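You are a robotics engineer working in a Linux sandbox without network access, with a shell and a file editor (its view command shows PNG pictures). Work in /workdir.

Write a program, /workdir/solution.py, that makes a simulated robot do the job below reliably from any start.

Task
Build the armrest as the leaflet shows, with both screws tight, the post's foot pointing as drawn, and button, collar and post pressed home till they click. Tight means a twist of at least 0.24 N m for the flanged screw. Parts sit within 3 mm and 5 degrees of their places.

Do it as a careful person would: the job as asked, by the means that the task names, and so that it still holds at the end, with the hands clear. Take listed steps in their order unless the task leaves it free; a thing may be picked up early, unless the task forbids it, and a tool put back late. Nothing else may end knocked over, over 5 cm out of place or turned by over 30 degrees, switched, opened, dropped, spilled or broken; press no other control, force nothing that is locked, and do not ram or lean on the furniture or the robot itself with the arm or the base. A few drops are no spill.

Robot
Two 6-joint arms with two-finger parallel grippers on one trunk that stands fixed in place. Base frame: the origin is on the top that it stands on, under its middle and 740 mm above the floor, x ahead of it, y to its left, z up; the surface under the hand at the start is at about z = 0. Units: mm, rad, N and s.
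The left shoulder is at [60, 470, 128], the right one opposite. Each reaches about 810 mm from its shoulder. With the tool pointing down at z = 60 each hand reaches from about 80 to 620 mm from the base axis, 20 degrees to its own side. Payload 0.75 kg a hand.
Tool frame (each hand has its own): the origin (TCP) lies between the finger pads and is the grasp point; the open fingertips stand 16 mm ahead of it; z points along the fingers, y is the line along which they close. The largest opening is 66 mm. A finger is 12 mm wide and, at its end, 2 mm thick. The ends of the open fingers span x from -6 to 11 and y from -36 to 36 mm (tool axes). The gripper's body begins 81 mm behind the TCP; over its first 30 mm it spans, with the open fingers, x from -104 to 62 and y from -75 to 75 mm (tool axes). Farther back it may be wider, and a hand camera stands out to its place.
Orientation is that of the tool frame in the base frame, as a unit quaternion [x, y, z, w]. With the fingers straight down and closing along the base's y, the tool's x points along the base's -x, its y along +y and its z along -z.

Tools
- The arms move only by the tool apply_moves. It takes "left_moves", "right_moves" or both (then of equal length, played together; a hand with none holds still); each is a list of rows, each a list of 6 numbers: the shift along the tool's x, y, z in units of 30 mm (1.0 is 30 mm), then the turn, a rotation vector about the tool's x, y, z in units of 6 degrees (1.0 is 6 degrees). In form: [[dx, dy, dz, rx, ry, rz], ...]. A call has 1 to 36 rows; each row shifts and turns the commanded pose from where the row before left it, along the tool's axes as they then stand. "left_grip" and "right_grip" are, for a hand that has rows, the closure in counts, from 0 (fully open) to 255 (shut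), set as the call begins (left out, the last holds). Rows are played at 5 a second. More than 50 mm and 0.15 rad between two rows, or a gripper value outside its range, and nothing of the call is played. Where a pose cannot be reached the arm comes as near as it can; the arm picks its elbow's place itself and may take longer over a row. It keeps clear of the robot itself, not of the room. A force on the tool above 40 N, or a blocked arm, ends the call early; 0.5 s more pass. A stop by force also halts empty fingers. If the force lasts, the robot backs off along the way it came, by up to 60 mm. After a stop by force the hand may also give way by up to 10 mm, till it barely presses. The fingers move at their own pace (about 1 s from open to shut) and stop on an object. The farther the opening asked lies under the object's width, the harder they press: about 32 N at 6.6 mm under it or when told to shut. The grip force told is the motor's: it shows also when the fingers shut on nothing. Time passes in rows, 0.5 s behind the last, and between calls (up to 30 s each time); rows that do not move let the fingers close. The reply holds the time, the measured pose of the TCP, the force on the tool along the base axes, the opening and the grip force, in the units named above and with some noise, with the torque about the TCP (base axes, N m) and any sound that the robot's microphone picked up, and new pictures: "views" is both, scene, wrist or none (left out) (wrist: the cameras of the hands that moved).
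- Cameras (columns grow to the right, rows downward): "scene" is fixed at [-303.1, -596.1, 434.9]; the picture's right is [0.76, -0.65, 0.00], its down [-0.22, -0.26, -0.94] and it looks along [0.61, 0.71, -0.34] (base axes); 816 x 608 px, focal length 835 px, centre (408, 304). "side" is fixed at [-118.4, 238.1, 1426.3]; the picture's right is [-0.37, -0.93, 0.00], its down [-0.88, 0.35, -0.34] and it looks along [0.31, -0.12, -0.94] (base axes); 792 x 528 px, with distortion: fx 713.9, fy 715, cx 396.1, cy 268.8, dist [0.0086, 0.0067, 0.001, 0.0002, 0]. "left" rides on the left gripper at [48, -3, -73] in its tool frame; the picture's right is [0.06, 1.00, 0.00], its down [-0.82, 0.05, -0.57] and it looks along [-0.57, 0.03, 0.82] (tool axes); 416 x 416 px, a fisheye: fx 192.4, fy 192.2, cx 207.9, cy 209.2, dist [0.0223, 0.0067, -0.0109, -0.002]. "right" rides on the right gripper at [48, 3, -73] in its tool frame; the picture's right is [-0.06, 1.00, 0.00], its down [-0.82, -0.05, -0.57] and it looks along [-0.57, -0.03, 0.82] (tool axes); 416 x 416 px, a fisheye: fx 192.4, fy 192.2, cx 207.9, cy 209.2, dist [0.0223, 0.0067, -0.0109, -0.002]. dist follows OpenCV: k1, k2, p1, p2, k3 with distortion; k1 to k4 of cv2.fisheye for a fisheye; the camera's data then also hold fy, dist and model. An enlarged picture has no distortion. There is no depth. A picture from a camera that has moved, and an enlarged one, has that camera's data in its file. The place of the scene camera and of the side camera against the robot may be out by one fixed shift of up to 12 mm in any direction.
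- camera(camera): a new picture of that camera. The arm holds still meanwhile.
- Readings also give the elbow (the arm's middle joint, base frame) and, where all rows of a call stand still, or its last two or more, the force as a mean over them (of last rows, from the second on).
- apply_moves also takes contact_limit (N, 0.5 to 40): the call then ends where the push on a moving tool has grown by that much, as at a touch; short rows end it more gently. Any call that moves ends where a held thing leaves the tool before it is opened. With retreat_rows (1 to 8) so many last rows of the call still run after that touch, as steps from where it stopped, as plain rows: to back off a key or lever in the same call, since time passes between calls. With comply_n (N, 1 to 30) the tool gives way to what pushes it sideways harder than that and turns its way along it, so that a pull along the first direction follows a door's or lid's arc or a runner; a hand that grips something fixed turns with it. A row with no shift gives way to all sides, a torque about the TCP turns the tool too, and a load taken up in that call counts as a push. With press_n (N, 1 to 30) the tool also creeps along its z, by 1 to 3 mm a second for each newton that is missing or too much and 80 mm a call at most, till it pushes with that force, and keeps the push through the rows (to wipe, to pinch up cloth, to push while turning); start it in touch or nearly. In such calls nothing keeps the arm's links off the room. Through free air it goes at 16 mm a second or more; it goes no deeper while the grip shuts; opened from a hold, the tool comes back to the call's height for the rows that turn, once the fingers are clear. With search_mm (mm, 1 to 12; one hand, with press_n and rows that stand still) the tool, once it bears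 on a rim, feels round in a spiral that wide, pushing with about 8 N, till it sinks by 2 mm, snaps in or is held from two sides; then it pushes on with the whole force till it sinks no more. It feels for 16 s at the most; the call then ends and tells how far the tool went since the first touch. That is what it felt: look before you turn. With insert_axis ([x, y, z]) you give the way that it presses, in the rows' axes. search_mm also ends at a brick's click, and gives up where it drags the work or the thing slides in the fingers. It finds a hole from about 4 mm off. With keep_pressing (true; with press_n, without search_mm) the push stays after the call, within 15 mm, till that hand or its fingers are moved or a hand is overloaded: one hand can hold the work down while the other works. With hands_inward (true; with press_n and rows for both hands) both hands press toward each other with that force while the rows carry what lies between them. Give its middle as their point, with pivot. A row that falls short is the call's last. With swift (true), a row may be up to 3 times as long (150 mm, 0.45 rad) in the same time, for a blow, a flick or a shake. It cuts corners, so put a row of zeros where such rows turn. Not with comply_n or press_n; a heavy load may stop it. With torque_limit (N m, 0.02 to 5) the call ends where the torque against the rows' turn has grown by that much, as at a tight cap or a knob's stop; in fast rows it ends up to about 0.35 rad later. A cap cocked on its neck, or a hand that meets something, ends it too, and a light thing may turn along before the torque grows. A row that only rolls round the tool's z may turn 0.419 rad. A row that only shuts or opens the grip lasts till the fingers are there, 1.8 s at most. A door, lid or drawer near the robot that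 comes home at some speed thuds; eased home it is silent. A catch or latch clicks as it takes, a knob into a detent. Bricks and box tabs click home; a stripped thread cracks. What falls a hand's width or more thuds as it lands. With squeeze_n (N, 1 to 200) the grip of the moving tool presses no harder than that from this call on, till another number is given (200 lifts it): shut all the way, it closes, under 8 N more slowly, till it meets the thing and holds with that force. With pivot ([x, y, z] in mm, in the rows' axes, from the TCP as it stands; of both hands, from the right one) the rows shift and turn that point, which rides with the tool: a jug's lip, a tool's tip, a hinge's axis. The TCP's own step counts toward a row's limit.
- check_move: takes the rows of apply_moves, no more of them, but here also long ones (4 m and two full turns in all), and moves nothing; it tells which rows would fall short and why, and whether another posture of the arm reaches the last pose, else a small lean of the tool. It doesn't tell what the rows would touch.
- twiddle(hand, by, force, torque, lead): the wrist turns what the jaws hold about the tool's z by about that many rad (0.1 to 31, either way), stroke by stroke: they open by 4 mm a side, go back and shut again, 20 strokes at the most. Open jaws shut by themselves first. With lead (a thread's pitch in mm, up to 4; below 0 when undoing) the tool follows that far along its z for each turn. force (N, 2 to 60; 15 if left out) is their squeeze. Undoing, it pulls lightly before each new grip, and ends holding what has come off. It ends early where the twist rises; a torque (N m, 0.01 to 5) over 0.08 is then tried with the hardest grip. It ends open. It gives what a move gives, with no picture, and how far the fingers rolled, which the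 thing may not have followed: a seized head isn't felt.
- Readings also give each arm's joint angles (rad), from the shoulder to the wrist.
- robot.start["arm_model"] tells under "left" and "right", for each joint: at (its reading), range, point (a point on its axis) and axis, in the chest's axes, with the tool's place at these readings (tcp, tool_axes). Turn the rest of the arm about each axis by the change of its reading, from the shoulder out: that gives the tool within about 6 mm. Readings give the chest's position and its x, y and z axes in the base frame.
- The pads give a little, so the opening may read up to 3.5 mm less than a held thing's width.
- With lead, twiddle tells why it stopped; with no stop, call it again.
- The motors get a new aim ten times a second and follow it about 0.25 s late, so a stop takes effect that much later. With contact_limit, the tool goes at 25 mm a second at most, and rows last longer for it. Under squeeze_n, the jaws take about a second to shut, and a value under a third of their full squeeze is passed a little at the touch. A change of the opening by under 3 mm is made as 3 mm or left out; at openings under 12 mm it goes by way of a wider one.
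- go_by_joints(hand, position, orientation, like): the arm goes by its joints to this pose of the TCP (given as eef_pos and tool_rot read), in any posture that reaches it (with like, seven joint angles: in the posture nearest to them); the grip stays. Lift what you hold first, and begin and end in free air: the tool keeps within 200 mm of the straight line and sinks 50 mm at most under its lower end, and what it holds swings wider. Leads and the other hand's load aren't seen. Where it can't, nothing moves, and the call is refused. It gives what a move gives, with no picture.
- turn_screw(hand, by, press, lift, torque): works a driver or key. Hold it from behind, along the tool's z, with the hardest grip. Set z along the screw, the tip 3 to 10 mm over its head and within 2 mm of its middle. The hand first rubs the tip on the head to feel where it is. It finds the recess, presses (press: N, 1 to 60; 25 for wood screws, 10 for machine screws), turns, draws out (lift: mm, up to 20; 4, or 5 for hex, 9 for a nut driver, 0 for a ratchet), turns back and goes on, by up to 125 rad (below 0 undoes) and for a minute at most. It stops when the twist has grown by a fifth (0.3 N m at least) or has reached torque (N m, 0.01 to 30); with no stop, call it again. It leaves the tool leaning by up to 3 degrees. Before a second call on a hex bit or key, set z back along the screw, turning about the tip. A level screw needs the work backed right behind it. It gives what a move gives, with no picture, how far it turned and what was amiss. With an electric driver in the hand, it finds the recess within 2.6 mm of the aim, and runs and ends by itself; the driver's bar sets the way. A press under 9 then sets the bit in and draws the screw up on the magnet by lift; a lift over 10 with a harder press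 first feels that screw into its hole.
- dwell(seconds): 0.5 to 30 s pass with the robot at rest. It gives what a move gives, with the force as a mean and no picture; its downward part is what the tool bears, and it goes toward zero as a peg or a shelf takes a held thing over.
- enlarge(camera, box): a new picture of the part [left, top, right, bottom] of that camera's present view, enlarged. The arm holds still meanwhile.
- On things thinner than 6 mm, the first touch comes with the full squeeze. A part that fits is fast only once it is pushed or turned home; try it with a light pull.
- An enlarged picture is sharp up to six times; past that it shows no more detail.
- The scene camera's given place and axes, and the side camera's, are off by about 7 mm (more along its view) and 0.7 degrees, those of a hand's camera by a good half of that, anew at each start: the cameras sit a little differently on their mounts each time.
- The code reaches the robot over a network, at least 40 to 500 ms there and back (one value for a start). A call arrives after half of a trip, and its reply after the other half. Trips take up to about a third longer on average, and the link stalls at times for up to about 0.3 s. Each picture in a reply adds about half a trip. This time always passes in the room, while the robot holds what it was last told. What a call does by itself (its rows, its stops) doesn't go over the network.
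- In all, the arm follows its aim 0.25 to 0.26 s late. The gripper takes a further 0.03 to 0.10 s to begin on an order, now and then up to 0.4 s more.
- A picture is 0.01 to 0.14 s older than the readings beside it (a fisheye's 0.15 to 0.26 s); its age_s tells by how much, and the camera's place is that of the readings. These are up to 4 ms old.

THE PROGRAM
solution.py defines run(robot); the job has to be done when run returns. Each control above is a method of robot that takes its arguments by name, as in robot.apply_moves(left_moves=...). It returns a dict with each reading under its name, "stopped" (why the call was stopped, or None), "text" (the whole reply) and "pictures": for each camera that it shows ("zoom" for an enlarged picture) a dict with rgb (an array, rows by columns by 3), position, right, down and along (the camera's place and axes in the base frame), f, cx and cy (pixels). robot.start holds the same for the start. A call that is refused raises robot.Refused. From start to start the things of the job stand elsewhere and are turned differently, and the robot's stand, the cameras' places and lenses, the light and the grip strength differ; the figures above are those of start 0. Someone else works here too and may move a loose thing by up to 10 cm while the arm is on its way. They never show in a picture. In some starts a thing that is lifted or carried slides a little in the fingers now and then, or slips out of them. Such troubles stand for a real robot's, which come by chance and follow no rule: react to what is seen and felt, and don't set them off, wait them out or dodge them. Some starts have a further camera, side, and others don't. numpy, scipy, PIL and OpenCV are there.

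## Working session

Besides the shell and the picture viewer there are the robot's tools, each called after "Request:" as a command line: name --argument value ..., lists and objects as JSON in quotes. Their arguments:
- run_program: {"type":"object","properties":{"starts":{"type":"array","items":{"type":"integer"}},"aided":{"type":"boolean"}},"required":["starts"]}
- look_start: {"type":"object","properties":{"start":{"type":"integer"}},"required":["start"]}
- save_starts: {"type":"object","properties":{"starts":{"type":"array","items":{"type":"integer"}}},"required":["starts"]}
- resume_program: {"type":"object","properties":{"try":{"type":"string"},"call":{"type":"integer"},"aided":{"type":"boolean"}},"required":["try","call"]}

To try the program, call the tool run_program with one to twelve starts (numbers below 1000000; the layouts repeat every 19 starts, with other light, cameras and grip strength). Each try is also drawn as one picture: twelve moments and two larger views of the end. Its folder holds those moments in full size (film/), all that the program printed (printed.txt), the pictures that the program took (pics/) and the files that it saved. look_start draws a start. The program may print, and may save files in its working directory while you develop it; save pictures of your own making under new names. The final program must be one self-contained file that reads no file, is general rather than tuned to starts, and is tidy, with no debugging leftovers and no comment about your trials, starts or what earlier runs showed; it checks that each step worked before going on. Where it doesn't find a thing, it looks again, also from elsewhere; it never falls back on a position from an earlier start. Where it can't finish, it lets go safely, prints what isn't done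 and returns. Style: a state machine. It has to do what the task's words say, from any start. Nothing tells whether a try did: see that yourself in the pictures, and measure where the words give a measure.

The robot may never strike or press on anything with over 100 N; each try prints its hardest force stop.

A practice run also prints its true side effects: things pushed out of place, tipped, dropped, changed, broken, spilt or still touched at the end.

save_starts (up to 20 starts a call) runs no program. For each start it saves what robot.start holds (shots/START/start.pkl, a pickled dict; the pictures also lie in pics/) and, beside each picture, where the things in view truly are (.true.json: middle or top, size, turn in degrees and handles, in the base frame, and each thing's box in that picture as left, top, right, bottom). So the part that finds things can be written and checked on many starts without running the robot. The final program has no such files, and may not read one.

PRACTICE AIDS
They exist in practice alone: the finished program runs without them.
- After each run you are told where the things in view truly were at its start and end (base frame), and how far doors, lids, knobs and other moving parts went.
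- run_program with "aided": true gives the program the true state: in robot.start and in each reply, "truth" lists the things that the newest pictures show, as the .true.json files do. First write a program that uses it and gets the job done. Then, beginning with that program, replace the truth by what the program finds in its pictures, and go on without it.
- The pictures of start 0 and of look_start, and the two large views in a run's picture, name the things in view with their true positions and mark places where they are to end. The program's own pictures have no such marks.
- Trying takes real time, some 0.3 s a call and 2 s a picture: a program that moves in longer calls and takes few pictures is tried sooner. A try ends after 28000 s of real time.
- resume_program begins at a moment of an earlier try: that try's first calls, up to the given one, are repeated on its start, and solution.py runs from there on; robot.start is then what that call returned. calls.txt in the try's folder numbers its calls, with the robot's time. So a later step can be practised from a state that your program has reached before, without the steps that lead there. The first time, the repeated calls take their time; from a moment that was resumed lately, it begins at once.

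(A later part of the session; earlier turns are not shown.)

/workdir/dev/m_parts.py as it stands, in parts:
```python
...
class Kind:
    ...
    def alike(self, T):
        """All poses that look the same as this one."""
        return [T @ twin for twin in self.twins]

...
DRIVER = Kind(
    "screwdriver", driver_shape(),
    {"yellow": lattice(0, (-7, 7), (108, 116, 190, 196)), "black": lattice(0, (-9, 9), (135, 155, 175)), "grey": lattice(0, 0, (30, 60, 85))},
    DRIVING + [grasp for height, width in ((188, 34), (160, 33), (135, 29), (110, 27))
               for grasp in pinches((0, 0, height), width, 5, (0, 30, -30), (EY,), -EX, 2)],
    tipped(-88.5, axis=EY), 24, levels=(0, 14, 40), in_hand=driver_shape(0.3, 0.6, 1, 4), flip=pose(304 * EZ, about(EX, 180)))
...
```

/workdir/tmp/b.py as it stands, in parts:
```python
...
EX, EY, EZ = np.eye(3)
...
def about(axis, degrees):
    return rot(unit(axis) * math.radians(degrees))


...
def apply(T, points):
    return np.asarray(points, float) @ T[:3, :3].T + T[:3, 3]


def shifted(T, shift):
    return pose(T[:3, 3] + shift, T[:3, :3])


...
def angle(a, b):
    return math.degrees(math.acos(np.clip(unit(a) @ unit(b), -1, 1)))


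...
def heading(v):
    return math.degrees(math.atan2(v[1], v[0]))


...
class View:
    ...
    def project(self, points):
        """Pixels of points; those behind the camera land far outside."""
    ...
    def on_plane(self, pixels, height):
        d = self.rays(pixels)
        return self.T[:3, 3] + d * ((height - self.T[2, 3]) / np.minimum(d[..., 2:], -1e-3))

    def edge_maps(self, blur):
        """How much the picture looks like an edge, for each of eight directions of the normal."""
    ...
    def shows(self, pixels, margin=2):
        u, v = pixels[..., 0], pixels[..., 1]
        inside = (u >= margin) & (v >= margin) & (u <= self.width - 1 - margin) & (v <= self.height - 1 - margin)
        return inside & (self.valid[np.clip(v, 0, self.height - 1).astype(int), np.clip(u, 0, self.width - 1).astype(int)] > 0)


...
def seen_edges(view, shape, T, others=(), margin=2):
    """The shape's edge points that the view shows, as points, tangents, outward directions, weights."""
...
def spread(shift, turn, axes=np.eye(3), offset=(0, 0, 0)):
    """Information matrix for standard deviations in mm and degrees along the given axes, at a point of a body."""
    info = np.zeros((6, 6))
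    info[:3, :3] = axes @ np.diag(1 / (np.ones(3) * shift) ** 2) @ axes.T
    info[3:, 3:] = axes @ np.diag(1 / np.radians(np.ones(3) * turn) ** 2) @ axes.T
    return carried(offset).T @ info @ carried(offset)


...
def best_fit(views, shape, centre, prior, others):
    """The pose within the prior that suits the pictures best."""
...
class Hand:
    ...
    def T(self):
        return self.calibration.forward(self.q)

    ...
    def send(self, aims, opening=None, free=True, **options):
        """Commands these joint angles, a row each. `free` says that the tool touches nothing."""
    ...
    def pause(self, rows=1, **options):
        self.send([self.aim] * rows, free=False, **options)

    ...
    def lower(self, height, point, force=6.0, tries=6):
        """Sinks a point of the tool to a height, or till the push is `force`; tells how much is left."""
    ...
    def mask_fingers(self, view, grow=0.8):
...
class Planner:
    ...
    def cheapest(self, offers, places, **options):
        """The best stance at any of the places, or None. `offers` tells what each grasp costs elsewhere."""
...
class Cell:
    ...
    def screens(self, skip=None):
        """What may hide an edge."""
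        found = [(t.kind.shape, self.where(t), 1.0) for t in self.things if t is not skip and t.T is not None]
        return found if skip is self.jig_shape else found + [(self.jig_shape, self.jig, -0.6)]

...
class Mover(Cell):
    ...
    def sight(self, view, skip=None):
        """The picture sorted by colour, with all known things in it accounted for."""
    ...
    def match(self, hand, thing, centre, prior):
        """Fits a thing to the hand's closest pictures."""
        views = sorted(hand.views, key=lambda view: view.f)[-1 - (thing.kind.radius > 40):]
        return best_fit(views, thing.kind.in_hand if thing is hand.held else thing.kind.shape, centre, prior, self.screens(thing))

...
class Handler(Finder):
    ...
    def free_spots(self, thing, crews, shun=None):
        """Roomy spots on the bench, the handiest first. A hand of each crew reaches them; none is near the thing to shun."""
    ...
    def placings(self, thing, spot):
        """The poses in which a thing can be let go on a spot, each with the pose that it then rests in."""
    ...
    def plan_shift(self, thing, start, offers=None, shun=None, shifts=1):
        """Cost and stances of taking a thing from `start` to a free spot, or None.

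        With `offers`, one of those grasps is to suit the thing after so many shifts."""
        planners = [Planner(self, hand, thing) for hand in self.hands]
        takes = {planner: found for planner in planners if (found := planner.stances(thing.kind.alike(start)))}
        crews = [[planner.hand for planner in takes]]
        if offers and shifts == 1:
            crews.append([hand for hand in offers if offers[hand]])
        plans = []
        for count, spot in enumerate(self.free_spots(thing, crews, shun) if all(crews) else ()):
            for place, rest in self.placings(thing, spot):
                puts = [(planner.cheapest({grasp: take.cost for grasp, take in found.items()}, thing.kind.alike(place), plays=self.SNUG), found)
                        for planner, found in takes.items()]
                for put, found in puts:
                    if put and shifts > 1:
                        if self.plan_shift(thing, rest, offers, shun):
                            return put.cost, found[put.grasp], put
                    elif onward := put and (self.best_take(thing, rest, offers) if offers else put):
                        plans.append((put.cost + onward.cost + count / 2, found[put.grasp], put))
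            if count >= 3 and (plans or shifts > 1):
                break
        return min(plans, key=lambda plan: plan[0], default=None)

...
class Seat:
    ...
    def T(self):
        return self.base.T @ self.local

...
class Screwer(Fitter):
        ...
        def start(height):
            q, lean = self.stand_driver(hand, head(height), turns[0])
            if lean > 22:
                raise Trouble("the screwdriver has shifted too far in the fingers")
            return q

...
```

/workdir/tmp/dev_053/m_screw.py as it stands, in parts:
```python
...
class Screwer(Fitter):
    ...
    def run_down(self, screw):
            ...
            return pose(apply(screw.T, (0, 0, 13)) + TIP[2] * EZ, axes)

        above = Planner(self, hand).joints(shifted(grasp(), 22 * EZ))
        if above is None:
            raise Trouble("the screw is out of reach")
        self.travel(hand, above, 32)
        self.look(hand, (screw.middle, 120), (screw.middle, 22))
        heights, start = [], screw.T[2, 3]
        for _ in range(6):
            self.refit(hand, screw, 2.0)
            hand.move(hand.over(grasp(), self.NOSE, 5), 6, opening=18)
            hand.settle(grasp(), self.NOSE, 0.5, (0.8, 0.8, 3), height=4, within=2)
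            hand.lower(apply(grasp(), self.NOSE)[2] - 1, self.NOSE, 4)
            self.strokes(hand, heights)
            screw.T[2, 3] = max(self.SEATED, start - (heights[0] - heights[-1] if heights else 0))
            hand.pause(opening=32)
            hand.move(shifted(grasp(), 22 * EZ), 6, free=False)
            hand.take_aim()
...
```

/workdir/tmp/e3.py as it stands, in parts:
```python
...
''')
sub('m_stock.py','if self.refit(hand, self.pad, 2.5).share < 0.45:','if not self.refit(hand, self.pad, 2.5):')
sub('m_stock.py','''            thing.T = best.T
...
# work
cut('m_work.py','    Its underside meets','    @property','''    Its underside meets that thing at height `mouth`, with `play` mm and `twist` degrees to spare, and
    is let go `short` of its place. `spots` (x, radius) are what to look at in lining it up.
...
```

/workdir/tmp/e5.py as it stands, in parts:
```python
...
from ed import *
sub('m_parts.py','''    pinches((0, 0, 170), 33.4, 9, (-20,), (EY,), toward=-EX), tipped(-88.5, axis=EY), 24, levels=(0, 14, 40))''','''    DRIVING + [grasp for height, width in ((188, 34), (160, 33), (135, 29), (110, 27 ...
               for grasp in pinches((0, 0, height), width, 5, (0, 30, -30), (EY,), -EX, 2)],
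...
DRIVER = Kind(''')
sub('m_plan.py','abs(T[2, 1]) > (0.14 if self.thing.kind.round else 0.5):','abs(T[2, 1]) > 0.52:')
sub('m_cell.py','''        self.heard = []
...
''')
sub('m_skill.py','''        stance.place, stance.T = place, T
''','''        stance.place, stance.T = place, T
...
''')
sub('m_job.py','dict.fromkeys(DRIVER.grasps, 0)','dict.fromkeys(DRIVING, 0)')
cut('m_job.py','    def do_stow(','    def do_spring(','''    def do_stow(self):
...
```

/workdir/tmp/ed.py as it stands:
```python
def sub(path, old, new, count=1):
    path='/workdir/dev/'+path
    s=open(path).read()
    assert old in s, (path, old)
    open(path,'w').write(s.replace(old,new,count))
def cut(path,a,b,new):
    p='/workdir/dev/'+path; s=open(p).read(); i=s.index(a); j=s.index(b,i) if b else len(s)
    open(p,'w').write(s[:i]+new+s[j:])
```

```bash
cd /workdir && cat dev/m_hand.py
```

```text
from m_kin import *
from m_shapes import *


# ---------------------------------------------------------------------------
# One arm: where its tool truly is, and moving it there against the joints' friction
# ---------------------------------------------------------------------------
class Trouble(Exception):
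    """A step did not work."""


class Overdue(Exception):
    """The job has taken too long to go on with."""


class Stopped(Trouble):
    """The robot ended a move early."""


class Calibration:
    """Maps joint readings to the tool's true pose, learnt from sightings of the jig.

    Unknowns: joint offsets, sag of three joints, shift and turn of the base, twist of the tool."""
    PRIOR = np.r_[np.radians([1, 1.5, 1.5, 3, 3, 4]), np.radians([0.4, 0.4, 0.8]), 15, 15, 3, math.radians(1),
                  1.5, 1, 1, np.radians([0.5, 0.5, 1])]
    UNEXPLAINED = np.diag(np.r_[0.5, 0.5, 0.5, np.radians([0.15, 0.15, 0.15])] ** 2)

    def __init__(self, chain):
        self.chain = chain
        self.x = np.zeros(len(self.PRIOR))
        self.cov = np.diag(self.PRIOR ** 2)
        self.sightings = []
        self.rest = (np.zeros(6), np.zeros(6))      # joints and unexplained twist of the last sighting

    def loads(self, q):
        """Rough weight moments on shoulder, elbow and wrist pitch, each up to about 1."""
        fore = math.sin(q[1] + q[2])
        hand = math.cos(q[1] + q[2]) * math.cos(q[3]) * math.sin(q[4]) + fore * math.cos(q[4])
        pitch = math.cos(q[1] + q[2]) * math.sin(q[4]) + fore * math.cos(q[3]) * math.cos(q[4])
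        loads = np.zeros((6, 3))
        loads[1, 0] = 0.55 * math.sin(q[1] + self.chain.crank) + 0.35 * fore + 0.1 * hand
        loads[2, 1] = 0.8 * fore + 0.2 * hand
        loads[4, 2] = pitch
        return loads

    def bend(self, q):
        return self.x[:6] + self.loads(q) @ self.x[6:9]

    def ends(self):
        return pose(self.x[9:12], rot_z(self.x[12])), pose(self.x[13:16], rot(self.x[16:19]))

    def modelled(self, q):
        base, tool = self.ends()
        return base @ self.chain.forward(q + self.bend(q)) @ tool

    def leftover(self, q):
        return self.rest[1] * math.exp(-np.linalg.norm(q - self.rest[0]) / 0.6)

    def forward(self, q):
        return nudged(self.modelled(q), self.leftover(q))

    def inverse(self, T, near, margin=0.02):
        base, tool = self.ends()
        q = near
        for _ in range(3):
            bent = self.chain.inverse(inv(base) @ nudged(T, -self.leftover(q)) @ inv(tool), near + self.bend(near), -0.12)
            if bent is None:
                return None
            q = bent - self.bend(q)
        return q if self.chain.allows(q, margin) else None

    def slopes(self, q):
        T, J = self.modelled(q), self.chain.jacobian(q + self.bend(q))
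        tool = np.kron(np.eye(2), T[:3, :3])
        return np.c_[J, J @ self.loads(q), np.eye(6)[:, :3], np.r_[cross(EZ, T[:3, 3]), EZ], tool]

    def doubt(self, q):
        """Covariance of the tool's pose."""
        A = self.slopes(q)
        return A @ self.cov @ A.T + 2 * self.UNEXPLAINED

    def learn(self, q, T, cov):
        """Takes in that the tool was seen at T with these readings."""
        self.sightings = [s for s in self.sightings if np.abs(s[0] - q).max() > 0.04][-50:] + [(q.copy(), T, cov)]
        for _ in range(3):
            H = np.diag(self.PRIOR ** -2.0)
            g = -H @ self.x
            for joints, seen, noise in self.sightings:
                A, r = self.slopes(joints), gap(seen, self.modelled(joints))
                W = np.linalg.inv(noise + self.UNEXPLAINED)
                W = W / max(1, math.sqrt(r @ W @ r) / 4) if len(self.sightings) > 3 else W
                H, g = H + A.T @ W @ A, g + A.T @ W @ r
            self.x = self.x + np.linalg.solve(H, g)
        self.cov = np.linalg.inv(H)
        self.rest = (q.copy(), self.UNEXPLAINED @ np.linalg.solve(self.UNEXPLAINED + cov, gap(T, self.modelled(q))))


class Hand:
    FRICTION = vec(1.5, 2, 2, 3, 5, 3.5) * 1e-3       # how far an aim leads a sliding joint
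    DRAG = vec(0, 26, 5, 0, 0, 0) * 1e-3              # how much farther under its full weight
    SAG = vec(0, 34, 4, 0, 0, 0) * 1e-3               # how far that weight pulls it off its aim
    JERK = vec(1.3, 2.5, 3, 3.5, 3.5, 3) * 1e-3       # how unevenly a joint breaks loose
    STIFFNESS = vec(100, 340, 380, 65, 90, 15) * 1e3  # N mm per rad
    LIFTS = 1.02                                      # the greatest burden that the shoulder can raise
    OPEN = 66.0

    def __init__(self, cell, side):
        self.cell, self.side = cell, side
        start = cell.robot.start
        self.chain = Chain(start["arm_model"][side], vec(*start["chest position"]).round())
        self.calibration = Calibration(self.chain)
        self.read(start)
        self.aim = self.q.copy()            # the commanded joint angles
        self.adrift = True                  # whether the robot's own aim may differ from them
        self.bias = np.zeros(6)             # what has been learnt beyond SAG
        self.roughness = np.ones(6)         # and as a factor on the friction
        self.mount = inv(self.chain.forward(self.q)) @ View(start["pictures"][side]).told
        self.told_mount = self.mount.copy()
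        self.views = []                     # pictures taken since the last move
        self.held = None                    # the thing in the fingers
        self.hold = None                    # its pose in the tool's frame
        self.felt = False                   # whether a touch has told its height in the fingers
        self.source = None                  # the stance in which it was taken
        self.mishaps = collections.Counter()    # what speaks against grasps that have gone wrong

    # -- readings ----------------------------------------------------------
    def read(self, reply):
        self.readings = list(reply[self.side + "_joint angles"])
        q = np.array(self.readings)[Chain.JOINTS] * self.chain.signs
        told = pose(reply[self.side + "_eef_pos"], Rotation.from_quat(reply[self.side + "_tool_rot"]).as_matrix())
        J, weights = self.chain.jacobian(q), vec(0.15, 0.15, 0.15, 1e-3, 1e-3, 1e-3) ** -2
        H = (J.T * weights) @ J + np.eye(6) / 6e-4 ** 2
        self.q = q + np.linalg.solve(H, (J.T * weights) @ gap(told, self.chain.forward(q)))
        self.opening = reply[self.side + "_gripper_width"]
        self.squeeze = reply[self.side + "_gripper_force"]
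        self.force = vec(*reply.get(self.side + "_mean force", reply[self.side + "_force"]))
        self.torque = vec(*reply[self.side + "_wrist_torque"])

    @property
    def T(self):
        return self.calibration.forward(self.q)

    @property
    def touching(self):
        return self.force[2] > 7

    def joints_for(self, T, near=None, margin=0.02):
        return self.calibration.inverse(T, self.q if near is None else near, margin)

    def burden(self, q, kind=None, hold=None):
        """The load on the shoulder, with the part in the fingers or with one of this kind that is held so."""
        kind, hold = (kind, hold) if kind else (self.held.kind, self.hold)
        lever = math.dist(apply(self.calibration.forward(q) @ hold, kind.middle)[:2], self.chain.shoulder[:2])
        return self.calibration.loads(q + self.calibration.bend(q))[1, 0] + kind.weight * lever / 11500

    def balls(self, opening):
        """Balls that fill the gripper and its load, in the tool's frame."""
        balls = hand_balls(int(round(opening)))
        if self.held:
            points = apply(self.hold, self.held.kind.points)
            balls = np.r_[balls, np.c_[points, np.ones(len(points))]]
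        return balls

    # -- moving ------------------------------------------------------------
    def closure(self, opening):
        return int(np.clip(round(255 * (1 - opening / self.OPEN)), 0, 255))

    def band(self, q):
        """Middle and half width of the range of aims, less the readings, in which the joints stay put."""
        weight, sag = self.calibration.loads(q).sum(1), 0.0
        if self.held:
            sag = self.held.kind.weight * self.slopes(q, apply(self.hold, self.held.kind.middle))[2] / self.STIFFNESS
        return self.bias - self.SAG * weight + sag, self.roughness * (self.FRICTION + self.DRAG * np.abs(weight)) + 0.6 * np.abs(sag) * (self.DRAG > 0)

    def aim_for(self, q, way):
        """The aim that brings the joints to rest at q, coming from below (way 1) or from above (way -1)."""
        lead, friction = self.band(q)
        return q + lead + way * friction

    def way(self):
        """Where in their bands the joints stand: -1 and 1 are the edges."""
        lead, friction = self.band(self.q)
        return (self.aim - self.q - lead) / friction

    def send(self, aims, opening=None, free=True, **options):
        """Commands these joint angles, a row each. `free` says that the tool touches nothing."""
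        if opening is not None:
            options[self.side + "_grip"] = self.closure(opening)
        before, aims = self.q, self.bridged(aims)
        self.views = []
        for first in range(0, len(aims), 36):
            poses = [self.chain.forward(aim) for aim in [self.aim] + aims[first:first + 36]]
            steps = [inv(a) @ b for a, b in zip(poses, poses[1:])]
            rows = [np.r_[step[:3, 3] / 30, np.degrees(rotvec(step[:3, :3])) / 6].round(7).tolist() for step in steps]
            reply = self.cell.call("apply_moves", **{self.side + "_moves": rows}, **options)
            self.aim = aims[first + len(rows) - 1].copy()
            short = any("out of reach" in key for key in reply)
            if reply["stopped"] or short:
                self.aim, self.adrift = self.q.copy(), True
                if short:
                    self.take_aim()
                raise Stopped(f"the {self.side} hand was stopped: {reply['stopped'] or 'out of reach'}")
        if free and not self.touching:
            last = aims[-1] - aims[-4] if len(aims) > 3 else self.q - before
            sliding = (np.abs(self.q - before) > 3e-3) & (np.abs(last) > 1e-3)
            way = self.way()
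            expected = np.where(sliding, np.sign(last), np.clip(way, -1, 1))
            self.bias += (0.65 if len(aims) > 5 else 0.45) * (way - expected) * self.band(self.q)[1]
            self.roughness = np.clip(self.roughness + 0.1 * np.clip((way - expected) * expected, -1, 1), 0.6, 1.7)

    def take_aim(self):
        """Rows are relative, so after a stop the robot is told once where to stand."""
        if self.adrift:
            aim, T = self.q.copy(), self.chain.forward(self.q)
            self.cell.call("go_by_joints", hand=self.side, position=T[:3, 3].tolist(), like=self.readings,
                           orientation=Rotation.from_matrix(T[:3, :3]).as_quat().tolist())
            self.aim, self.adrift, self.views = aim, False, []

    def glide(self, path, pace=40.0, **options):
        """Runs through joint angles at `pace` mm a row at the most, easing in and out."""
        points = [self.q] + list(path)
        steps = [np.zeros(6)] + [b - a for a, b in zip(points, points[1:])]
        poses = [self.chain.forward(q) for q in points]
        lengths = [0.0]
        for a, b, step in zip(poses, poses[1:], steps[1:]):
            far, turn = apart(a, b)
            lengths.append(lengths[-1] + max(far / pace, turn / min(7.5, 0.4 * pace), np.abs(step).max() / 0.2, 1e-6))
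        count = max(1, math.ceil(lengths[-1] + min(2.0, lengths[-1])))
        speeds = np.minimum(1, 0.36 * np.minimum(np.arange(count) + 1.5, count - np.arange(count)))
        marks = np.cumsum(speeds) / speeds.sum() * lengths[-1]
        aims, way, last = [], np.clip(self.way(), -1, 1), self.q
        for q in np.array([np.interp(marks, lengths, column) for column in np.array(points).T]).T:
            way = np.clip(way + 5 * (q - last) / self.band(q)[1], -1, 1)
            aims.append(self.aim_for(q, way))
            last = q
        self.send(aims, **options)

    def bridged(self, aims):
        """The aims with rows put in where a step would be too long, or would cut a corner at the straight wrist."""
        out, last = [], self.aim
        for aim in aims:
            step = aim - last
            far, turn = apart(self.chain.forward(last), self.chain.forward(aim))
            count = max(far / 47, turn / (8.2 if np.abs(step[:5]).max() > 1e-9 else 23.6), 1e-6)
            if last[4] * aim[4] < 0.02:
                count = max(count, math.sqrt(abs(step[4]) * np.abs(step[:4]).max() / 0.003))
            out += list(np.linspace(last, aim, math.ceil(count) + 1)[1:])
            last = aim
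        return out

    def line(self, T, start=None):
        """Joint angles along the straight way to a pose, or None."""
        q = self.q if start is None else start
        origin = self.calibration.forward(q)
        d = gap(T, origin)
        count = math.ceil(max(np.linalg.norm(d[:3]) / 15, np.linalg.norm(d[3:]) / 0.1, 1e-6))
        path = []
        for k in range(count):
            following = self.joints_for(nudged(origin, d * (k + 1) / count), q)
            if following is None or np.abs(following - q).max() > 0.6:
                return None
            q = following
            path.append(q)
        return path

    def move(self, T, pace=12.0, **options):
        path = self.line(T)
        if path is None:
            raise Trouble(f"the {self.side} hand cannot move there in a line")
        self.glide(path, pace, **options)

    def back_off(self, distance):
        """Draws the tool back along its fingers, or lifts it where the arm cannot do that."""
        paths = (self.line(self.T @ pose(-share * distance * EZ)) for share in (1, 0.6))
        self.glide(next((path for path in paths if path), [self.sunk(-distance, TIP)]), 10)

    def pause(self, rows=1, **options):
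        self.send([self.aim] * rows, free=False, **options)

    def step_joints(self, change, rows=1, **options):
        """A small change of some joints, with their friction taken up first."""
        goal = self.aim_for(self.q + change, np.sign(change))
        goal = np.where(change > 0, np.maximum(goal, self.aim + change / 2), np.minimum(goal, self.aim + change / 2))
        goal = np.where(change == 0, self.aim, goal)
        self.send([goal - change * k / rows for k in reversed(range(rows))], **options)

    def sunk(self, depth, point, q=None):
        """The joints after the shoulder alone has lowered a point of the tool by this much."""
        q = (self.q if q is None else q).copy()
        height = apply(self.calibration.forward(q), point)[2] - depth
        for _ in range(2):
            where = apply(self.calibration.forward(q), point)
            q[1] += (where[2] - height) / ((where - self.chain.shoulder) @ rot_z(q[0])[:, 0])
        return q

    def over(self, T, point, height):
        """The pose from which the shoulder alone lowers the tool onto T."""
        q = self.joints_for(T)
        if q is None:
            raise Trouble(f"the {self.side} hand cannot reach that far")
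        return self.calibration.forward(self.sunk(-height, point, q))

    def settle(self, T, point, across, degrees, height=0.0, within=1.5, tries=8):
        """Edges about till a point of the tool, `height` over its goal, would sink onto the goal."""
        allowed = np.r_[across, across, within, np.radians(np.ones(3) * degrees)]
        for attempt in range(tries + 1):
            above = apply(self.T, point)[2] - apply(T, point)[2]
            landing = self.calibration.forward(self.sunk(above, point))
            error = gap(T @ pose(point), landing @ pose(point))
            error[2] = max(height - above, 2.5) if self.touching else height - above
            error /= allowed
            worst = max(math.hypot(*error[:2]), *np.abs(error[2:]))
            if worst < 1 or attempt == tries:
                return worst
            J = self.slopes(self.q, point)
            J[[0, 1, 3, 4, 5]] -= np.outer(J[[0, 1, 3, 4, 5], 1], J[2] / J[2, 1])
            J /= allowed[:, None]
            best = (np.inf, None)
            for chosen in (np.flatnonzero([n >> j & 1 for j in range(6)]) for n in range(1, 64)):
                A = J[:, chosen]
                change = np.linalg.solve(A.T @ A + np.eye(len(chosen)) * 100, A.T @ error)
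                cost = ((error - A @ change) ** 2).sum() + 0.35 * ((A * self.JERK[chosen]) ** 2).sum()
                if cost < best[0]:
                    best = (cost, chosen, change)
            change = np.zeros(6)
            change[best[1]] = best[2]
            self.step_joints(change, rows=2 if np.abs(change).max() > 0.012 else 1)

    def lower(self, height, point, force=6.0, tries=6):
        """Sinks a point of the tool to a height, or till the push is `force`; tells how much is left."""
        for _ in range(tries):
            left = apply(self.T, point)[2] - height
            if left < 0.5 or self.force[2] > force:
                break
            change = self.sunk(max(left, 1.5), point) - self.q
            self.step_joints(change, rows=math.ceil(left / 4), free=False)
        return apply(self.T, point)[2] - height

    def rise(self, height, point):
        """Lifts a point of the tool at least to a height."""
        for _ in range(4):
            left = height - apply(self.T, point)[2]
            if left > 0:
                self.step_joints(self.sunk(-left - 2, point) - self.q, rows=math.ceil(left / 8), free=False)

    def slopes(self, q, point):
        """The Jacobian of a point of the tool."""
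        J = self.chain.jacobian(q + self.calibration.bend(q))
        J[:3] += cross(J[3:].T, self.calibration.forward(q)[:3, :3] @ point).T
        return J

    def bearing(self, q, way, point, force):
        """The aim for a point of the tool to push down with this force at these joint angles."""
        way = np.where(np.arange(6) == 1, 1, way)
        return self.aim_for(q, way) - force * self.slopes(q, point)[2] / self.STIFFNESS

    def push(self, point, force):
        """One step toward the reading of a point of the tool that pushes straight down with this force."""
        felt = self.slopes(self.q, np.zeros(3)).T @ np.r_[self.force, 1e3 * self.torque]
        goal = self.aim + 0.55 * (felt - force * self.slopes(self.q, point)[2]) / self.STIFFNESS
        self.send([goal], free=False)

    def rub(self, point, radius):
        """Circles a point of the tool that bears on something, so that it can slip into a mouth."""
        used = vec(1, 0, 0.6, 1, 1, 0)
        inverse = used[:, None] * np.linalg.pinv(self.slopes(self.q, point)[:3] * used, rcond=0.05)
        changes = [inverse @ (radius * math.cos(a), radius * math.sin(a), 0) for a in np.arange(10) * math.pi / 4]
        friction = self.band(self.q)[1]
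        aims = [self.aim + change + np.clip(3 * change, -friction, friction) for change in changes]
        self.send(aims + [self.aim], free=False)

    def relax(self):
        self.send([self.aim_for(self.q, 0)], free=False)

    # -- seeing ------------------------------------------------------------
    def picture(self, point=None, radius=None):
        """A picture of the hand's camera: all that it sees, or a ball round a point."""
        if point is None:
            view = View(self.cell.call("camera", camera=self.side)["pictures"][self.side])
        else:
            wide = self.cell.lens[self.side]
            wide.T = self.T @ self.mount
            far = np.linalg.norm(point - wide.T[:3, 3])
            half = np.clip(wide.f * math.atan2(radius, far), wide.width / 12, wide.width / 3.4)
            middle = np.clip(wide.project(point) + 0.5, half, wide.width - half)
            box = np.r_[middle - half, middle + half].tolist()
            view = View(self.cell.call("enlarge", camera=self.side, box=box)["pictures"]["zoom"])
        self.mask_fingers(view)
        self.views.append(view)
        self.refresh()
        return view

    def refresh(self):
        for view in self.views:
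            view.T = self.T @ self.mount

    def mask_fingers(self, view, grow=0.8):
        view.T = self.mount.copy()
        view.unmasked = view.valid.copy()
        mask = np.zeros_like(view.valid)
        corners = np.r_[FINGER_OUTLINE, FINGER_OUTLINE[:1]]
        outline = np.concatenate([np.linspace(a, b, 8) for a, b in zip(corners, corners[1:])])
        for s in (1, -1):
            pixels = view.project(TIP + (outline + (0, self.opening / 2, 0)) * (1, s, 1))
            cv2.fillPoly(mask, [np.clip(pixels, -2e4, 2e4).round().astype(np.int32)], 1)
        size = 2 * math.ceil(grow * view.f / 90) + 3
        rays = view.rays(np.stack(np.meshgrid(np.arange(view.width), np.arange(view.height)), -1))
        view.valid[(cv2.dilate(mask, np.ones((size, size), np.uint8)) > 0) | (rays[..., 2] < -0.15 * rays[..., 0])] = 0

    def calibrate_mount(self):
        """Finds where the camera sits from how it sees the open fingertips; tells whether that worked."""
        view = self.picture(apply(self.T, (3, 0, 10)), 52)
        masked, view.valid, view.T = view.valid, view.unmasked, self.told_mount
        fingers, best = finger_shape(self.opening), Fit(np.eye(4))
        for depth in np.arange(-15, 16, 2.5):
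            start = search_shape(view, fingers, pose(depth * self.told_mount[:3, 2]), 45, blur=2.5)[1]
            fit = fit_shape([view], fingers, pose(start[:3, 3]), spread(6, 0.3), reach=(10, 6, 3, 2), centre=np.eye(4))
            best = max(best, fit, key=lambda f: f.share - 0.2 * f.rms)
        view.valid, view._edge_maps = masked, {}
        if best.share > 0.92:
            self.mount = inv(best.T) @ self.told_mount
        self.views.remove(view)
        self.cell.note("mount", self, best.share, best.p)
        return best.share > 0.92
```

```bash
cd /workdir && cat dev/m_cell.py dev/m_move.py; grep -n "on_plane" dev/*.py tmp/t11*.py | head; grep -n "def on_plane" -A8 dev/m_vision.py; grep -n "def seen_edges" -A22 dev/m_vision.py; grep -n "def edge_steps" -A12 dev/m_vision.py;  grep -n "def scatter" -A12 dev/m_vision.py; grep -n "def search_shape" -A32 dev/m_vision.py
```

```text
from m_plan import *


# ---------------------------------------------------------------------------
# The bench: the jig, the things on it and both hands
# ---------------------------------------------------------------------------
class Cell:
    def __init__(self, robot):
        self.robot = robot
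        self.clock, self.deadline = 0.0, 2800.0     # seconds
        self.lens = {side: View(robot.start["pictures"][side]) for side in ("left", "right")}
        self.hands = [Hand(self, side) for side in ("left", "right")]
        self.jig_shape, self.jig_spots, self.wall_shape = jig_shape(), jig_spots_shape(), wall_shape()
        self.jig = None
        self.pad, self.leaflet = Thing(PAD, fixed=True), Thing(LEAFLET, fixed=True)
        self.plate, self.driver, self.sleeve, self.post = Thing(PLATE), Thing(DRIVER), Thing(SLEEVE), Thing(POST)
        self.screws = [Thing(SCREW), Thing(SCREW)]
        self.spring, self.button, self.collar = Thing(SPRING), Thing(BUTTON), Thing(COLLAR)
        self.things = [Thing(STAND, np.eye(4), fixed=True), self.pad, self.leaflet, self.plate, self.driver, self.sleeve,
                       self.post, *self.screws, self.spring, self.button, self.collar]
        self.heard = []
        self.attempt = None     # the stance of the latest try at taking something
        self.home = None        # where the screwdriver lay when it was first taken

    def call(self, control, **arguments):
        if self.clock > self.deadline:
            raise Overdue
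        try:
            reply = getattr(self.robot, control)(**arguments)
        except self.robot.Refused as refusal:
            raise Trouble(f"{control} was refused: {refusal}") from refusal
        self.clock = reply.get("time_s", self.clock + 1)
        if "left_eef_pos" in reply:
            for hand in self.hands:
                hand.read(reply)
        if "heard" in reply:
            self.heard.append(str(reply["heard"]))
        return reply

    def other(self, hand):
        return self.hands[1 - self.hands.index(hand)]

    def where(self, thing):
        for hand in self.hands:
            if hand.held is thing:
                return hand.T @ hand.hold
        return thing.T

    def screens(self, skip=None):
        """What may hide an edge."""
        found = [(t.kind.shape, self.where(t), 1.0) for t in self.things if t is not skip and t.T is not None]
        return found if skip is self.jig_shape else found + [(self.jig_shape, self.jig, -0.6)]

    def fit_jig(self, hand, doubt):
        """The jig as the hand's present pictures show it, and what they alone tell of its pose."""
        prior, others, start = np.linalg.inv(4 * doubt), self.screens(self.jig_shape), self.jig
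        views = sorted(hand.views, key=lambda view: view.f)
        if math.degrees(math.sqrt(np.trace(doubt[3:, 3:]))) < 0.9:
            start = fit_shape(views[:1], self.jig_shape, start, prior, others, (3, 2), self.jig).T
        else:
            start = search_shape(views[0], self.jig_shape, start, 36, others, turns=range(-8, 9, 2))[1]
            fits = []
            for tip in ((0, 0), (2.5, 0), (-2.5, 0), (0, 2.5), (0, -2.5)):
                tipped = nudged(start, np.r_[0, 0, 0, np.radians(tip), 0])
                fits.append(fit_shape(views[:1], self.jig_shape, tipped, prior, others, (5, 4, 3, 2), self.jig))
            start = max(fits, key=lambda fit: fit.share - 0.3 * fit.rms).T
        fit = fit_shape(views, self.jig_shape, start, prior, others, (4, 2.5, 2), self.jig)
        return fit, np.linalg.inv(fit.cov) - prior + spread(100, 30)

    def sight_jig(self, hand):
        """Corrects the hand's calibration by the jig, if its present pictures show enough of it. Tells whether they did."""
        T = hand.T
        lever, doubt = carried(self.jig[:3, 3] - T[:3, 3]), hand.calibration.doubt(hand.q)
        fit, information = self.fit_jig(hand, lever @ doubt @ lever.T)
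        self.note("jig", hand, fit.share, fit.count, gap(fit.T, self.jig) * (1, 1, 1, 57, 57, 57))
        if fit.share < 0.62 and fit.count > 60:
            wider = self.fit_jig(hand, lever @ (doubt + np.linalg.inv(spread(5, 1.2))) @ lever.T)
            self.note("jig wider", hand, wider[0].share, wider[0].count, gap(wider[0].T, self.jig) * (1, 1, 1, 57, 57, 57))
            if wider[0].share > fit.share + 0.15 and wider[0].count > 300:
                fit, information = wider
        if fit.share < 0.55 or fit.count < (80 if hand.calibration.sightings else 400):
            return False
        error = np.linalg.solve(information, np.linalg.inv(fit.cov) @ gap(fit.T, self.jig))
        error = np.where(np.abs(error) < 2 * np.abs(gap(fit.T, self.jig)) + 1e-3, error, gap(fit.T, self.jig))
        back = np.linalg.inv(lever)
        hand.calibration.learn(hand.q, self.jig @ inv(nudged(self.jig, error)) @ T, 2 * back @ np.linalg.inv(information) @ back.T)
        hand.refresh()
        return True
from m_find import *


# ---------------------------------------------------------------------------
# Going places and looking
# ---------------------------------------------------------------------------
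class Mover(Cell):
    PARKED = {"left": pose((340, 380, 250), about(EZ, -20) @ DOWN), "right": pose((300, -430, 250), about(EZ, 20) @ DOWN)}

    def park(self, hand):
        if apart(hand.T, self.PARKED[hand.side])[0] > 40:
            self.drive(hand, hand.joints_for(self.PARKED[hand.side], Planner.POSTURE))

    def drive(self, hand, goal, opening=None):
        path = Planner(self, hand).route(goal, max(hand.opening, opening or 0))
        if path is None:
            raise Trouble(f"no free way for the {hand.side} hand")
        hand.take_aim()
        hand.glide(path, 28 if hand.held else 42, opening=opening)

    def travel(self, hand, goal, opening=None):
        self.park(self.other(hand))
        self.drive(hand, goal, opening)

    def retreat(self, hand):
        """Lifts the hand, and what it holds, out of whatever it stands in."""
        planner = Planner(self, hand)
        for _ in range(7):
            if planner.margin(hand.q, hand.balls(hand.opening), planner.room) > 9:
                return
            path = None
            if hand.q[4] > 0.25:
                path = None if hand.held else hand.line(hand.T @ pose(-25 * EZ))
                path = path or hand.line(shifted(hand.T, 25 * EZ))
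            hand.glide(path or [hand.sunk(-25, TIP)], 7, free=False)

    def look(self, hand, *spots):
        """A wide picture and close ones of (point, radius); the jig in them corrects the hand."""
        hand.pause()
        feet = [(*arm.chain.shoulder[:2], z, radius) for arm in self.hands for z, radius in ((10, 115), (100, 75))]
        hand.picture().mask_balls(np.r_[limb_balls(self.other(hand)), feet])
        for point, radius in spots:
            hand.picture(point, radius)
        return self.sight_jig(hand)

    def glance(self, point, far, turn, slant=14, hands=None):
        """Looks at a point with the nearest hand that can; tells which one did."""
        for hand in hands or sorted(self.hands, key=lambda hand: np.linalg.norm(point - hand.chain.shoulder)):
            q = Planner(self, hand).vantage(point, far, turn if hand.side == "right" else -turn, slant)
            if q is not None:
                self.travel(hand, q, Hand.OPEN)
                self.look(hand, (point, 45) if far < 220 else (apply(self.jig, (-20, 0, 10)), 170))
                return hand
        return None

    def sight(self, view, skip=None):
        """The picture sorted by colour, with all known things in it accounted for."""
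        sight = Sight(view)
        sight.explain(self.jig_shape, self.jig, self.jig_spots)
        for thing in self.things:
            if thing.T is not None and thing is not skip:
                sight.explain(thing.kind.shape, self.where(thing))
        sight.sort((50, -500), self.jig[:2, 3] + (140 if self.leaflet.T is None else 330, 560))
        return sight

    def match(self, hand, thing, centre, prior):
        """Fits a thing to the hand's closest pictures."""
        views = sorted(hand.views, key=lambda view: view.f)[-1 - (thing.kind.radius > 40):]
        return best_fit(views, thing.kind.in_hand if thing is hand.held else thing.kind.shape, centre, prior, self.screens(thing))

    def refit(self, hand, thing, slack=1.5):
        """Measures a part of the armrest in the hand's present pictures, if they show enough of it."""
        fit = self.match(hand, thing, thing.T, spread((slack, slack, 0.1), (0.05, 0.05, slack / 3)))
        self.note("refit", hand, thing, fit)
        if fit.share > 0.5 and fit.count > 40:
            thing.T = fit.T
        return thing.T is fit.T
dev/m_vision.py:64:    def on_plane(self, pixels, height):
64:    def on_plane(self, pixels, height):
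65-        d = self.rays(pixels)
66-        return self.T[:3, 3] + d * ((height - self.T[2, 3]) / np.minimum(d[..., 2:], -1e-3))
67-
68-    def edge_maps(self, blur):
69-        """How much the picture looks like an edge, for each of eight directions of the normal."""
70-        if blur not in self._edge_maps:
71-            gx, gy = (cv2.Sobel(self.smooth, cv2.CV_32F, *d) / 8 for d in ((1, 0), (0, 1)))
72-            xx, xy, yy = (gx * gx).sum(2), (gx * gy).sum(2), (gy * gy).sum(2)
217:def seen_edges(view, shape, T, others=(), margin=2):
218-    """The shape's edge points that the view shows, as points, tangents, outward directions, weights."""
219-    eye = view.T[:3, 3]
220-    own_eye = apply(inv(T), eye)
221-    P, tangent, outward, weight = shape.edges(own_eye)
222-    keep = view.shows(view.project(apply(T, P)), margin)
223-    keep[keep] = ~shape.hides(own_eye, P[keep] + 0.5 * outward[keep])
224-    for other, place, grow in others:
225-        back = inv(place)
226-        keep[keep] = ~other.hides(apply(back, eye), apply(back @ T, P[keep]), grow)
227-    return P[keep], tangent[keep], outward[keep], weight[keep]
228-
229-
230-def edge_normals(view, P, tangent, outward):
231-    """Pixels of edge points and the unit normals of the edges there."""
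232-    u = view.project(P)
233-    t = unit(view.project(P + 0.1 * tangent) - u)
234-    n = np.c_[t[:, 1], -t[:, 0]]
235-    flip = ((view.project(P + 0.1 * outward) - u) * n).sum(1) < 0
236-    n[flip] *= -1
237-    return u, n
238-
239-
240:def edge_steps(view, u, n, reach, count=4):
241-    """The strongest colour steps along the normals, as offsets (px) and strengths."""
242-    offsets = np.arange(-math.ceil(reach) - 2, math.ceil(reach) + 3, 1.0)
243-    line = u[:, None] + offsets[None, :, None] * n[:, None]
244-    t = np.c_[-n[:, 1], n[:, 0]][:, None]
245-    profile = sum(sample(view.smooth, line + s * t) for s in (-1.2, 0, 1.2)) / 3
246-    step = np.linalg.norm(profile[:, 2:] - profile[:, :-2], axis=2) / (2 + 0.012 * profile[:, 1:-1].mean(2))
247-    a, b, c = step[:, :-2], step[:, 1:-1], step[:, 2:]
248-    peak = (b >= a) & (b > c) & (b > 1.6) & view.shows(line[:, 2:-2], 1)
249-    where = offsets[2:-2] + 0.5 * (a - c) / np.minimum(a - 2 * b + c, -1e-6)
250-    strength = np.where(peak, b, 0)
251-    order = np.argsort(-strength, 1)[:, :count]
252-    strength = np.take_along_axis(strength, order, 1)
333:def scatter(views, shape, centre, prior, others, count=3):
334-    """Coarse search: draws poses from the prior and breeds those whose edges lie best on the pictures' edges."""
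335-    random, sets = np.random.default_rng(0), []
336-    for view in views:
337-        P, tangent, outward, weight = seen_edges(view, shape, centre, others)
338-        if len(P) > 5:
339-            some = random.permutation(len(P))[:140]
340-            P, tangent, outward = apply(centre, P[some]), tangent[some] @ centre[:3, :3].T, outward[some] @ centre[:3, :3].T
341-            n = edge_normals(view, P, tangent, outward)[1]
342-            J = np.einsum("ni,nij->nj", n, pixel_jacobian(view, P, centre[:3, 3]))
343-            sets.append((view, P - centre[:3, 3], direction_bins(n), weight[some], J))
344-    if not sets:
345-        return []
388:def search_shape(view, shape, T, reach, others=(), turns=(0,), axis=None, blur=1.5, limit=500):
389-    """Coarse search: swings the shape round the camera and turns it about an axis through it."""
390-    eye, best = view.T[:3, 3], (-1.0, T)
391-    P, tangent, outward, weight = seen_edges(view, shape, T, others)
392-    if len(P) < 8:
393-        return best
394-    every = len(P) // limit + 1
395-    P, tangent, outward, weight = P[::every], tangent[::every], outward[::every], weight[::every]
396-    middle = apply(T, P).mean(0)
397-    for degrees in turns:
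398-        turned = pose(middle, about(middle - eye if axis is None else axis, degrees)) @ pose(-middle) @ T
399-        u, n = edge_normals(view, apply(turned, P), tangent @ turned[:3, :3].T, outward @ turned[:3, :3].T)
400-        keep = view.shows(u, 0)
401-        score = shift_scores(view, u[keep], n[keep], weight[keep], reach, blur) * keep.mean()
402-        row, col = np.unravel_index(np.argmax(score), score.shape)
403-        if score[row, col] > best[0]:
404-            moved = view.rays(view.project(middle) + (col - reach, row - reach))
405-            best = (float(score[row, col]), pose(eye, turn_onto(middle - eye, moved)) @ pose(-eye) @ turned)
406-    return best
```

```bash
cd /workdir && cat > tmp/e1.py <<'E'
from ed import *
cut('m_vision.py','    def on_plane(','    def edge_maps(','')
sub('m_vision.py','def seen_edges(view, shape, T, others=(), margin=2):','def seen_edges(view, shape, T, others=()):')
sub('m_vision.py','keep = view.shows(view.project(apply(T, P)), margin)','keep = view.shows(view.project(apply(T, P)), 2)')
sub('m_vision.py','def search_shape(view, shape, T, reach, others=(), turns=(0,), axis=None, blur=1.5, limit=500):\n    """Coarse search: swings the shape round the camera and turns it about an axis through it."""',
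 'def search_shape(view, shape, T, reach, others=(), turns=(0,), blur=1.5):\n    """Coarse search: swings the shape round the camera and turns it about the line of sight."""')
sub('m_vision.py','every = len(P) // limit + 1','every = len(P) // 500 + 1')
sub('m_vision.py','about(middle - eye if axis is None else axis, degrees)','about(middle - eye, degrees)')
sub('m_hand.py','''    def pause(self, rows=1, **options):
        self.send([self.aim] * rows, free=False, **options)''','''    def pause(self, **options):
        self.send([self.aim], free=False, **options)''')
sub('m_hand.py','def lower(self, height, point, force=6.0, tries=6):','def lower(self, height, point, force=6.0):')
sub('m_hand.py','''        for _ in range(tries):
            left = apply(self.T, point)[2] - height''','''        for _ in range(6):
            left = apply(self.T, point)[2] - height''')
sub('m_hand.py','def mask_fingers(self, view, grow=0.8):','def mask_fingers(self, view):')
sub('m_hand.py','math.ceil(grow * view.f / 90)','math.ceil(0.8 * view.f / 90)')
E
cd tmp && python e1.py && cd .. && python build.py tmp/b.py && python tmp/lint.py tmp/b.py; awk 'length>136 {print FNR": "$0}' tmp/b.py; grep -h "^  \[" runs/05[3-6]*/log.txt | sed 's/^ *\[[0-9]* //' | sed 's/row [0-9]*/row N/' | sort | uniq -c | sort -rn | head -20
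```

```text
3041 lines; longest 157
default never overridden edge_steps count 344
default never overridden scatter count 437
over 140: 7 over 120: 72
995:         return self.bias - self.SAG * weight + sag, self.roughness * (self.FRICTION + self.DRAG * np.abs(weight)) + 0.6 * np.abs(sag) * (self.DRAG > 0)
1398:     {"yellow": lattice(0, (-7, 7), (108, 116, 190, 196)), "black": lattice(0, (-9, 9), (135, 155, 175)), "grey": lattice(0, 0, (30, 60, 85))},
1558:         for lean, swing in sorted(((a, b) for a in (0, 15, 30, 45, -15) for b in (0, 30, -30, 70, -70)), key=lambda o: math.hypot(2 * o[0], o[1])):
2005:             yaw = np.average([heading(fit.T[:3, 0]) for fit in fits.values()], weights=[1 if name in self.lens else 20 for name in fits])
2064:             other = best_fit(views, thing.kind.shape, start, spread((6, 6, 1.5), (1.5, 1.5, 5), offset=best.T[:3, 3] / 2 - start[:3, 3] / 2), self.screens())
2345:                 puts = [(planner.cheapest({grasp: take.cost for grasp, take in found.items()}, thing.kind.alike(place), plays=self.SNUG), found)
2408:             groups = ([T for place, _ in self.placings(thing, spot) for T in thing.kind.alike(place)] for spot in self.free_spots(thing, [[hand]]))
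2653:             fits = [self.match(hand, thing, shifted(goal, height * EZ), spread((1.5, 1.5, 3), (2.5, 2.5, 1.5))) for height in (0, 5, 11)]
3014:         return np.linalg.norm(self.driver.middle - apply(self.home, DRIVER.middle)) < 35 and angle(self.driver.T[:3, 2], self.home[:3, 2]) < 18
     83 apply_moves] None snap
     11 apply_moves] stopped in row N (right hand): the arm was blocked; the commanded pose is now the measured one None
     10 apply_moves] stopped in row N (right hand): the force on the tool passed its limit at 40 N (the readings are from after the stop); the commanded pose is now the measured one None
      8 apply_moves] stopped in row N (right hand): the held thing left the tool; the commanded pose is now the measured one None
      8 apply_moves] stopped in row N (left hand): the held thing left the tool; the commanded pose is now the measured one None
      1 apply_moves] stopped in row N (right hand): the held thing left the tool; the commanded pose is now the measured one thud
      1 apply_moves] None thud
```

```bash
cd /workdir && cat > tmp/e1.py <<'E'
from ed import *
sub('m_hand.py','''        return self.bias - self.SAG * weight + sag, self.roughness * (self.FRICTION + self.DRAG * np.abs(weight)) + 0.6 * np.abs(sag) * (self.DRAG > 0)
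''','''        friction = self.roughness * (self.FRICTION + self.DRAG * np.abs(weight)) + 0.6 * np.abs(sag) * (self.DRAG > 0)
        return self.bias - self.SAG * weight + sag, friction
''')
sub('m_parts.py','''(135, 155, 175)), "grey": lattice''','''(135, 155, 175)),
     "grey": lattice''')
sub('m_plan.py','''        for lean, swing in sorted(((a, b) for a in (0, 15, 30, 45, -15) for b in (0, 30, -30, 70, -70)), key=lambda o: math.hypot(2 * o[0], o[1])):
''','''        options = itertools.product((0, 15, 30, 45, -15), (0, 30, -30, 70, -70))
        for lean, swing in sorted(options, key=lambda option: math.hypot(2 * option[0], option[1])):
''')
sub('m_stock.py','''            yaw = np.average([heading(fit.T[:3, 0]) for fit in fits.values()], weights=[1 if name in self.lens else 20 for name in fits])
''','''            trust = [1 if name in self.lens else 20 for name in fits]
            yaw = np.average([heading(fit.T[:3, 0]) for fit in fits.values()], weights=trust)
''')
sub('m_stock.py','''            other = best_fit(views, thing.kind.shape, start, spread((6, 6, 1.5), (1.5, 1.5, 5), offset=best.T[:3, 3] / 2 - start[:3, 3] / 2), self.screens())
''','''            prior = spread((6, 6, 1.5), (1.5, 1.5, 5), offset=(best.T - start)[:3, 3] / 2)
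            other = best_fit(views, thing.kind.shape, start, prior, self.screens())
''')
sub('m_skill.py','''        plans = []
        for count, spot in''','''        costs = {planner: {grasp: take.cost for grasp, take in found.items()} for planner, found in takes.items()}
        plans = []
        for count, spot in''')
sub('m_skill.py','''                puts = [(planner.cheapest({grasp: take.cost for grasp, take in found.items()}, thing.kind.alike(place), plays=self.SNUG), found)
                        for planner, found in takes.items()]
                for put, found in puts:
''','''                for planner, found in takes.items():
                    put = planner.cheapest(costs[planner], thing.kind.alike(place), plays=self.SNUG)
''')
sub('m_skill.py','''            groups = ([T for place, _ in self.placings(thing, spot) for T in thing.kind.alike(place)] for spot in self.free_spots(thing, [[hand]]))
''','''            groups = ([T for place, _ in self.placings(thing, spot) for T in thing.kind.alike(place)]
                      for spot in self.free_spots(thing, [[hand]]))
''')
sub('m_work.py','''            fits = [self.match(hand, thing, shifted(goal, height * EZ), spread((1.5, 1.5, 3), (2.5, 2.5, 1.5))) for height in (0, 5, 11)]
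''','''            prior = spread((1.5, 1.5, 3), (2.5, 2.5, 1.5))
            fits = [self.match(hand, thing, shifted(goal, height * EZ), prior) for height in (0, 5, 11)]
''')
sub('m_job.py','''        return np.linalg.norm(self.driver.middle - apply(self.home, DRIVER.middle)) < 35 and angle(self.driver.T[:3, 2], self.home[:3, 2]) < 18
''','''        off = math.dist(self.driver.middle, apply(self.home, DRIVER.middle))
        return off < 35 and angle(self.driver.T[:3, 2], self.home[:3, 2]) < 18
''')
E
cd tmp && python e1.py && cd .. && python build.py tmp/b.py && cd tmp && timeout 280 python t50.py 0 2 12 17 18 ; cd .. && cp tmp/devsol.py solution.py
```

```text
3049 lines; longest 135
 2 A[10s] pla:l10/10(4,w83) sle:l20/20(2,w79) scr:r0/0(12,w72) scr:l10/10(2,w82) drv:1 spr:r10/10(2,w72) but:r10/10(1,w72) col:r20/20(2,w76) <pos r15/19 z95 to [500.0 -420.0] tilt 88> pos:r16/73(13,w65)
12 <scr r20/20 z13 to [365.0 -225.0] tilt 0> A[20s] pla:l10/10(4,w83) sle:l30/30(11,w79) scr:r0/0(1,w72) scr:l0/0(1,w75) drv:1 <spr l15/0 z18 to [230.0 90.0] tilt 90> spr:r42/48(13,w76)[7s] but:r10/10(1,w76) col:r20/20(2,w76) pos:r16/73(16,w74)
17 A[9s] pla:l0/0(2,w76) sle:l0/0(1,w74) scr:l10/10(4,w83) scr:l0/0(2,w63) drv:1 spr:r10/10(2,w74) but:r10/10(1,w74) col:r20/20(3,w78) pos:r16/73(16,w72)
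18 A[8s] pla:l10/10(4,w83) sle:l20/20(2,w79) scr:r0/0(1,w72) scr:l0/0(1,w82) drv:1 spr:r10/10(3,w72) but:r10/10(1,w72) col:r40/40(7,w69) pos:r16/73(14,w74)
```

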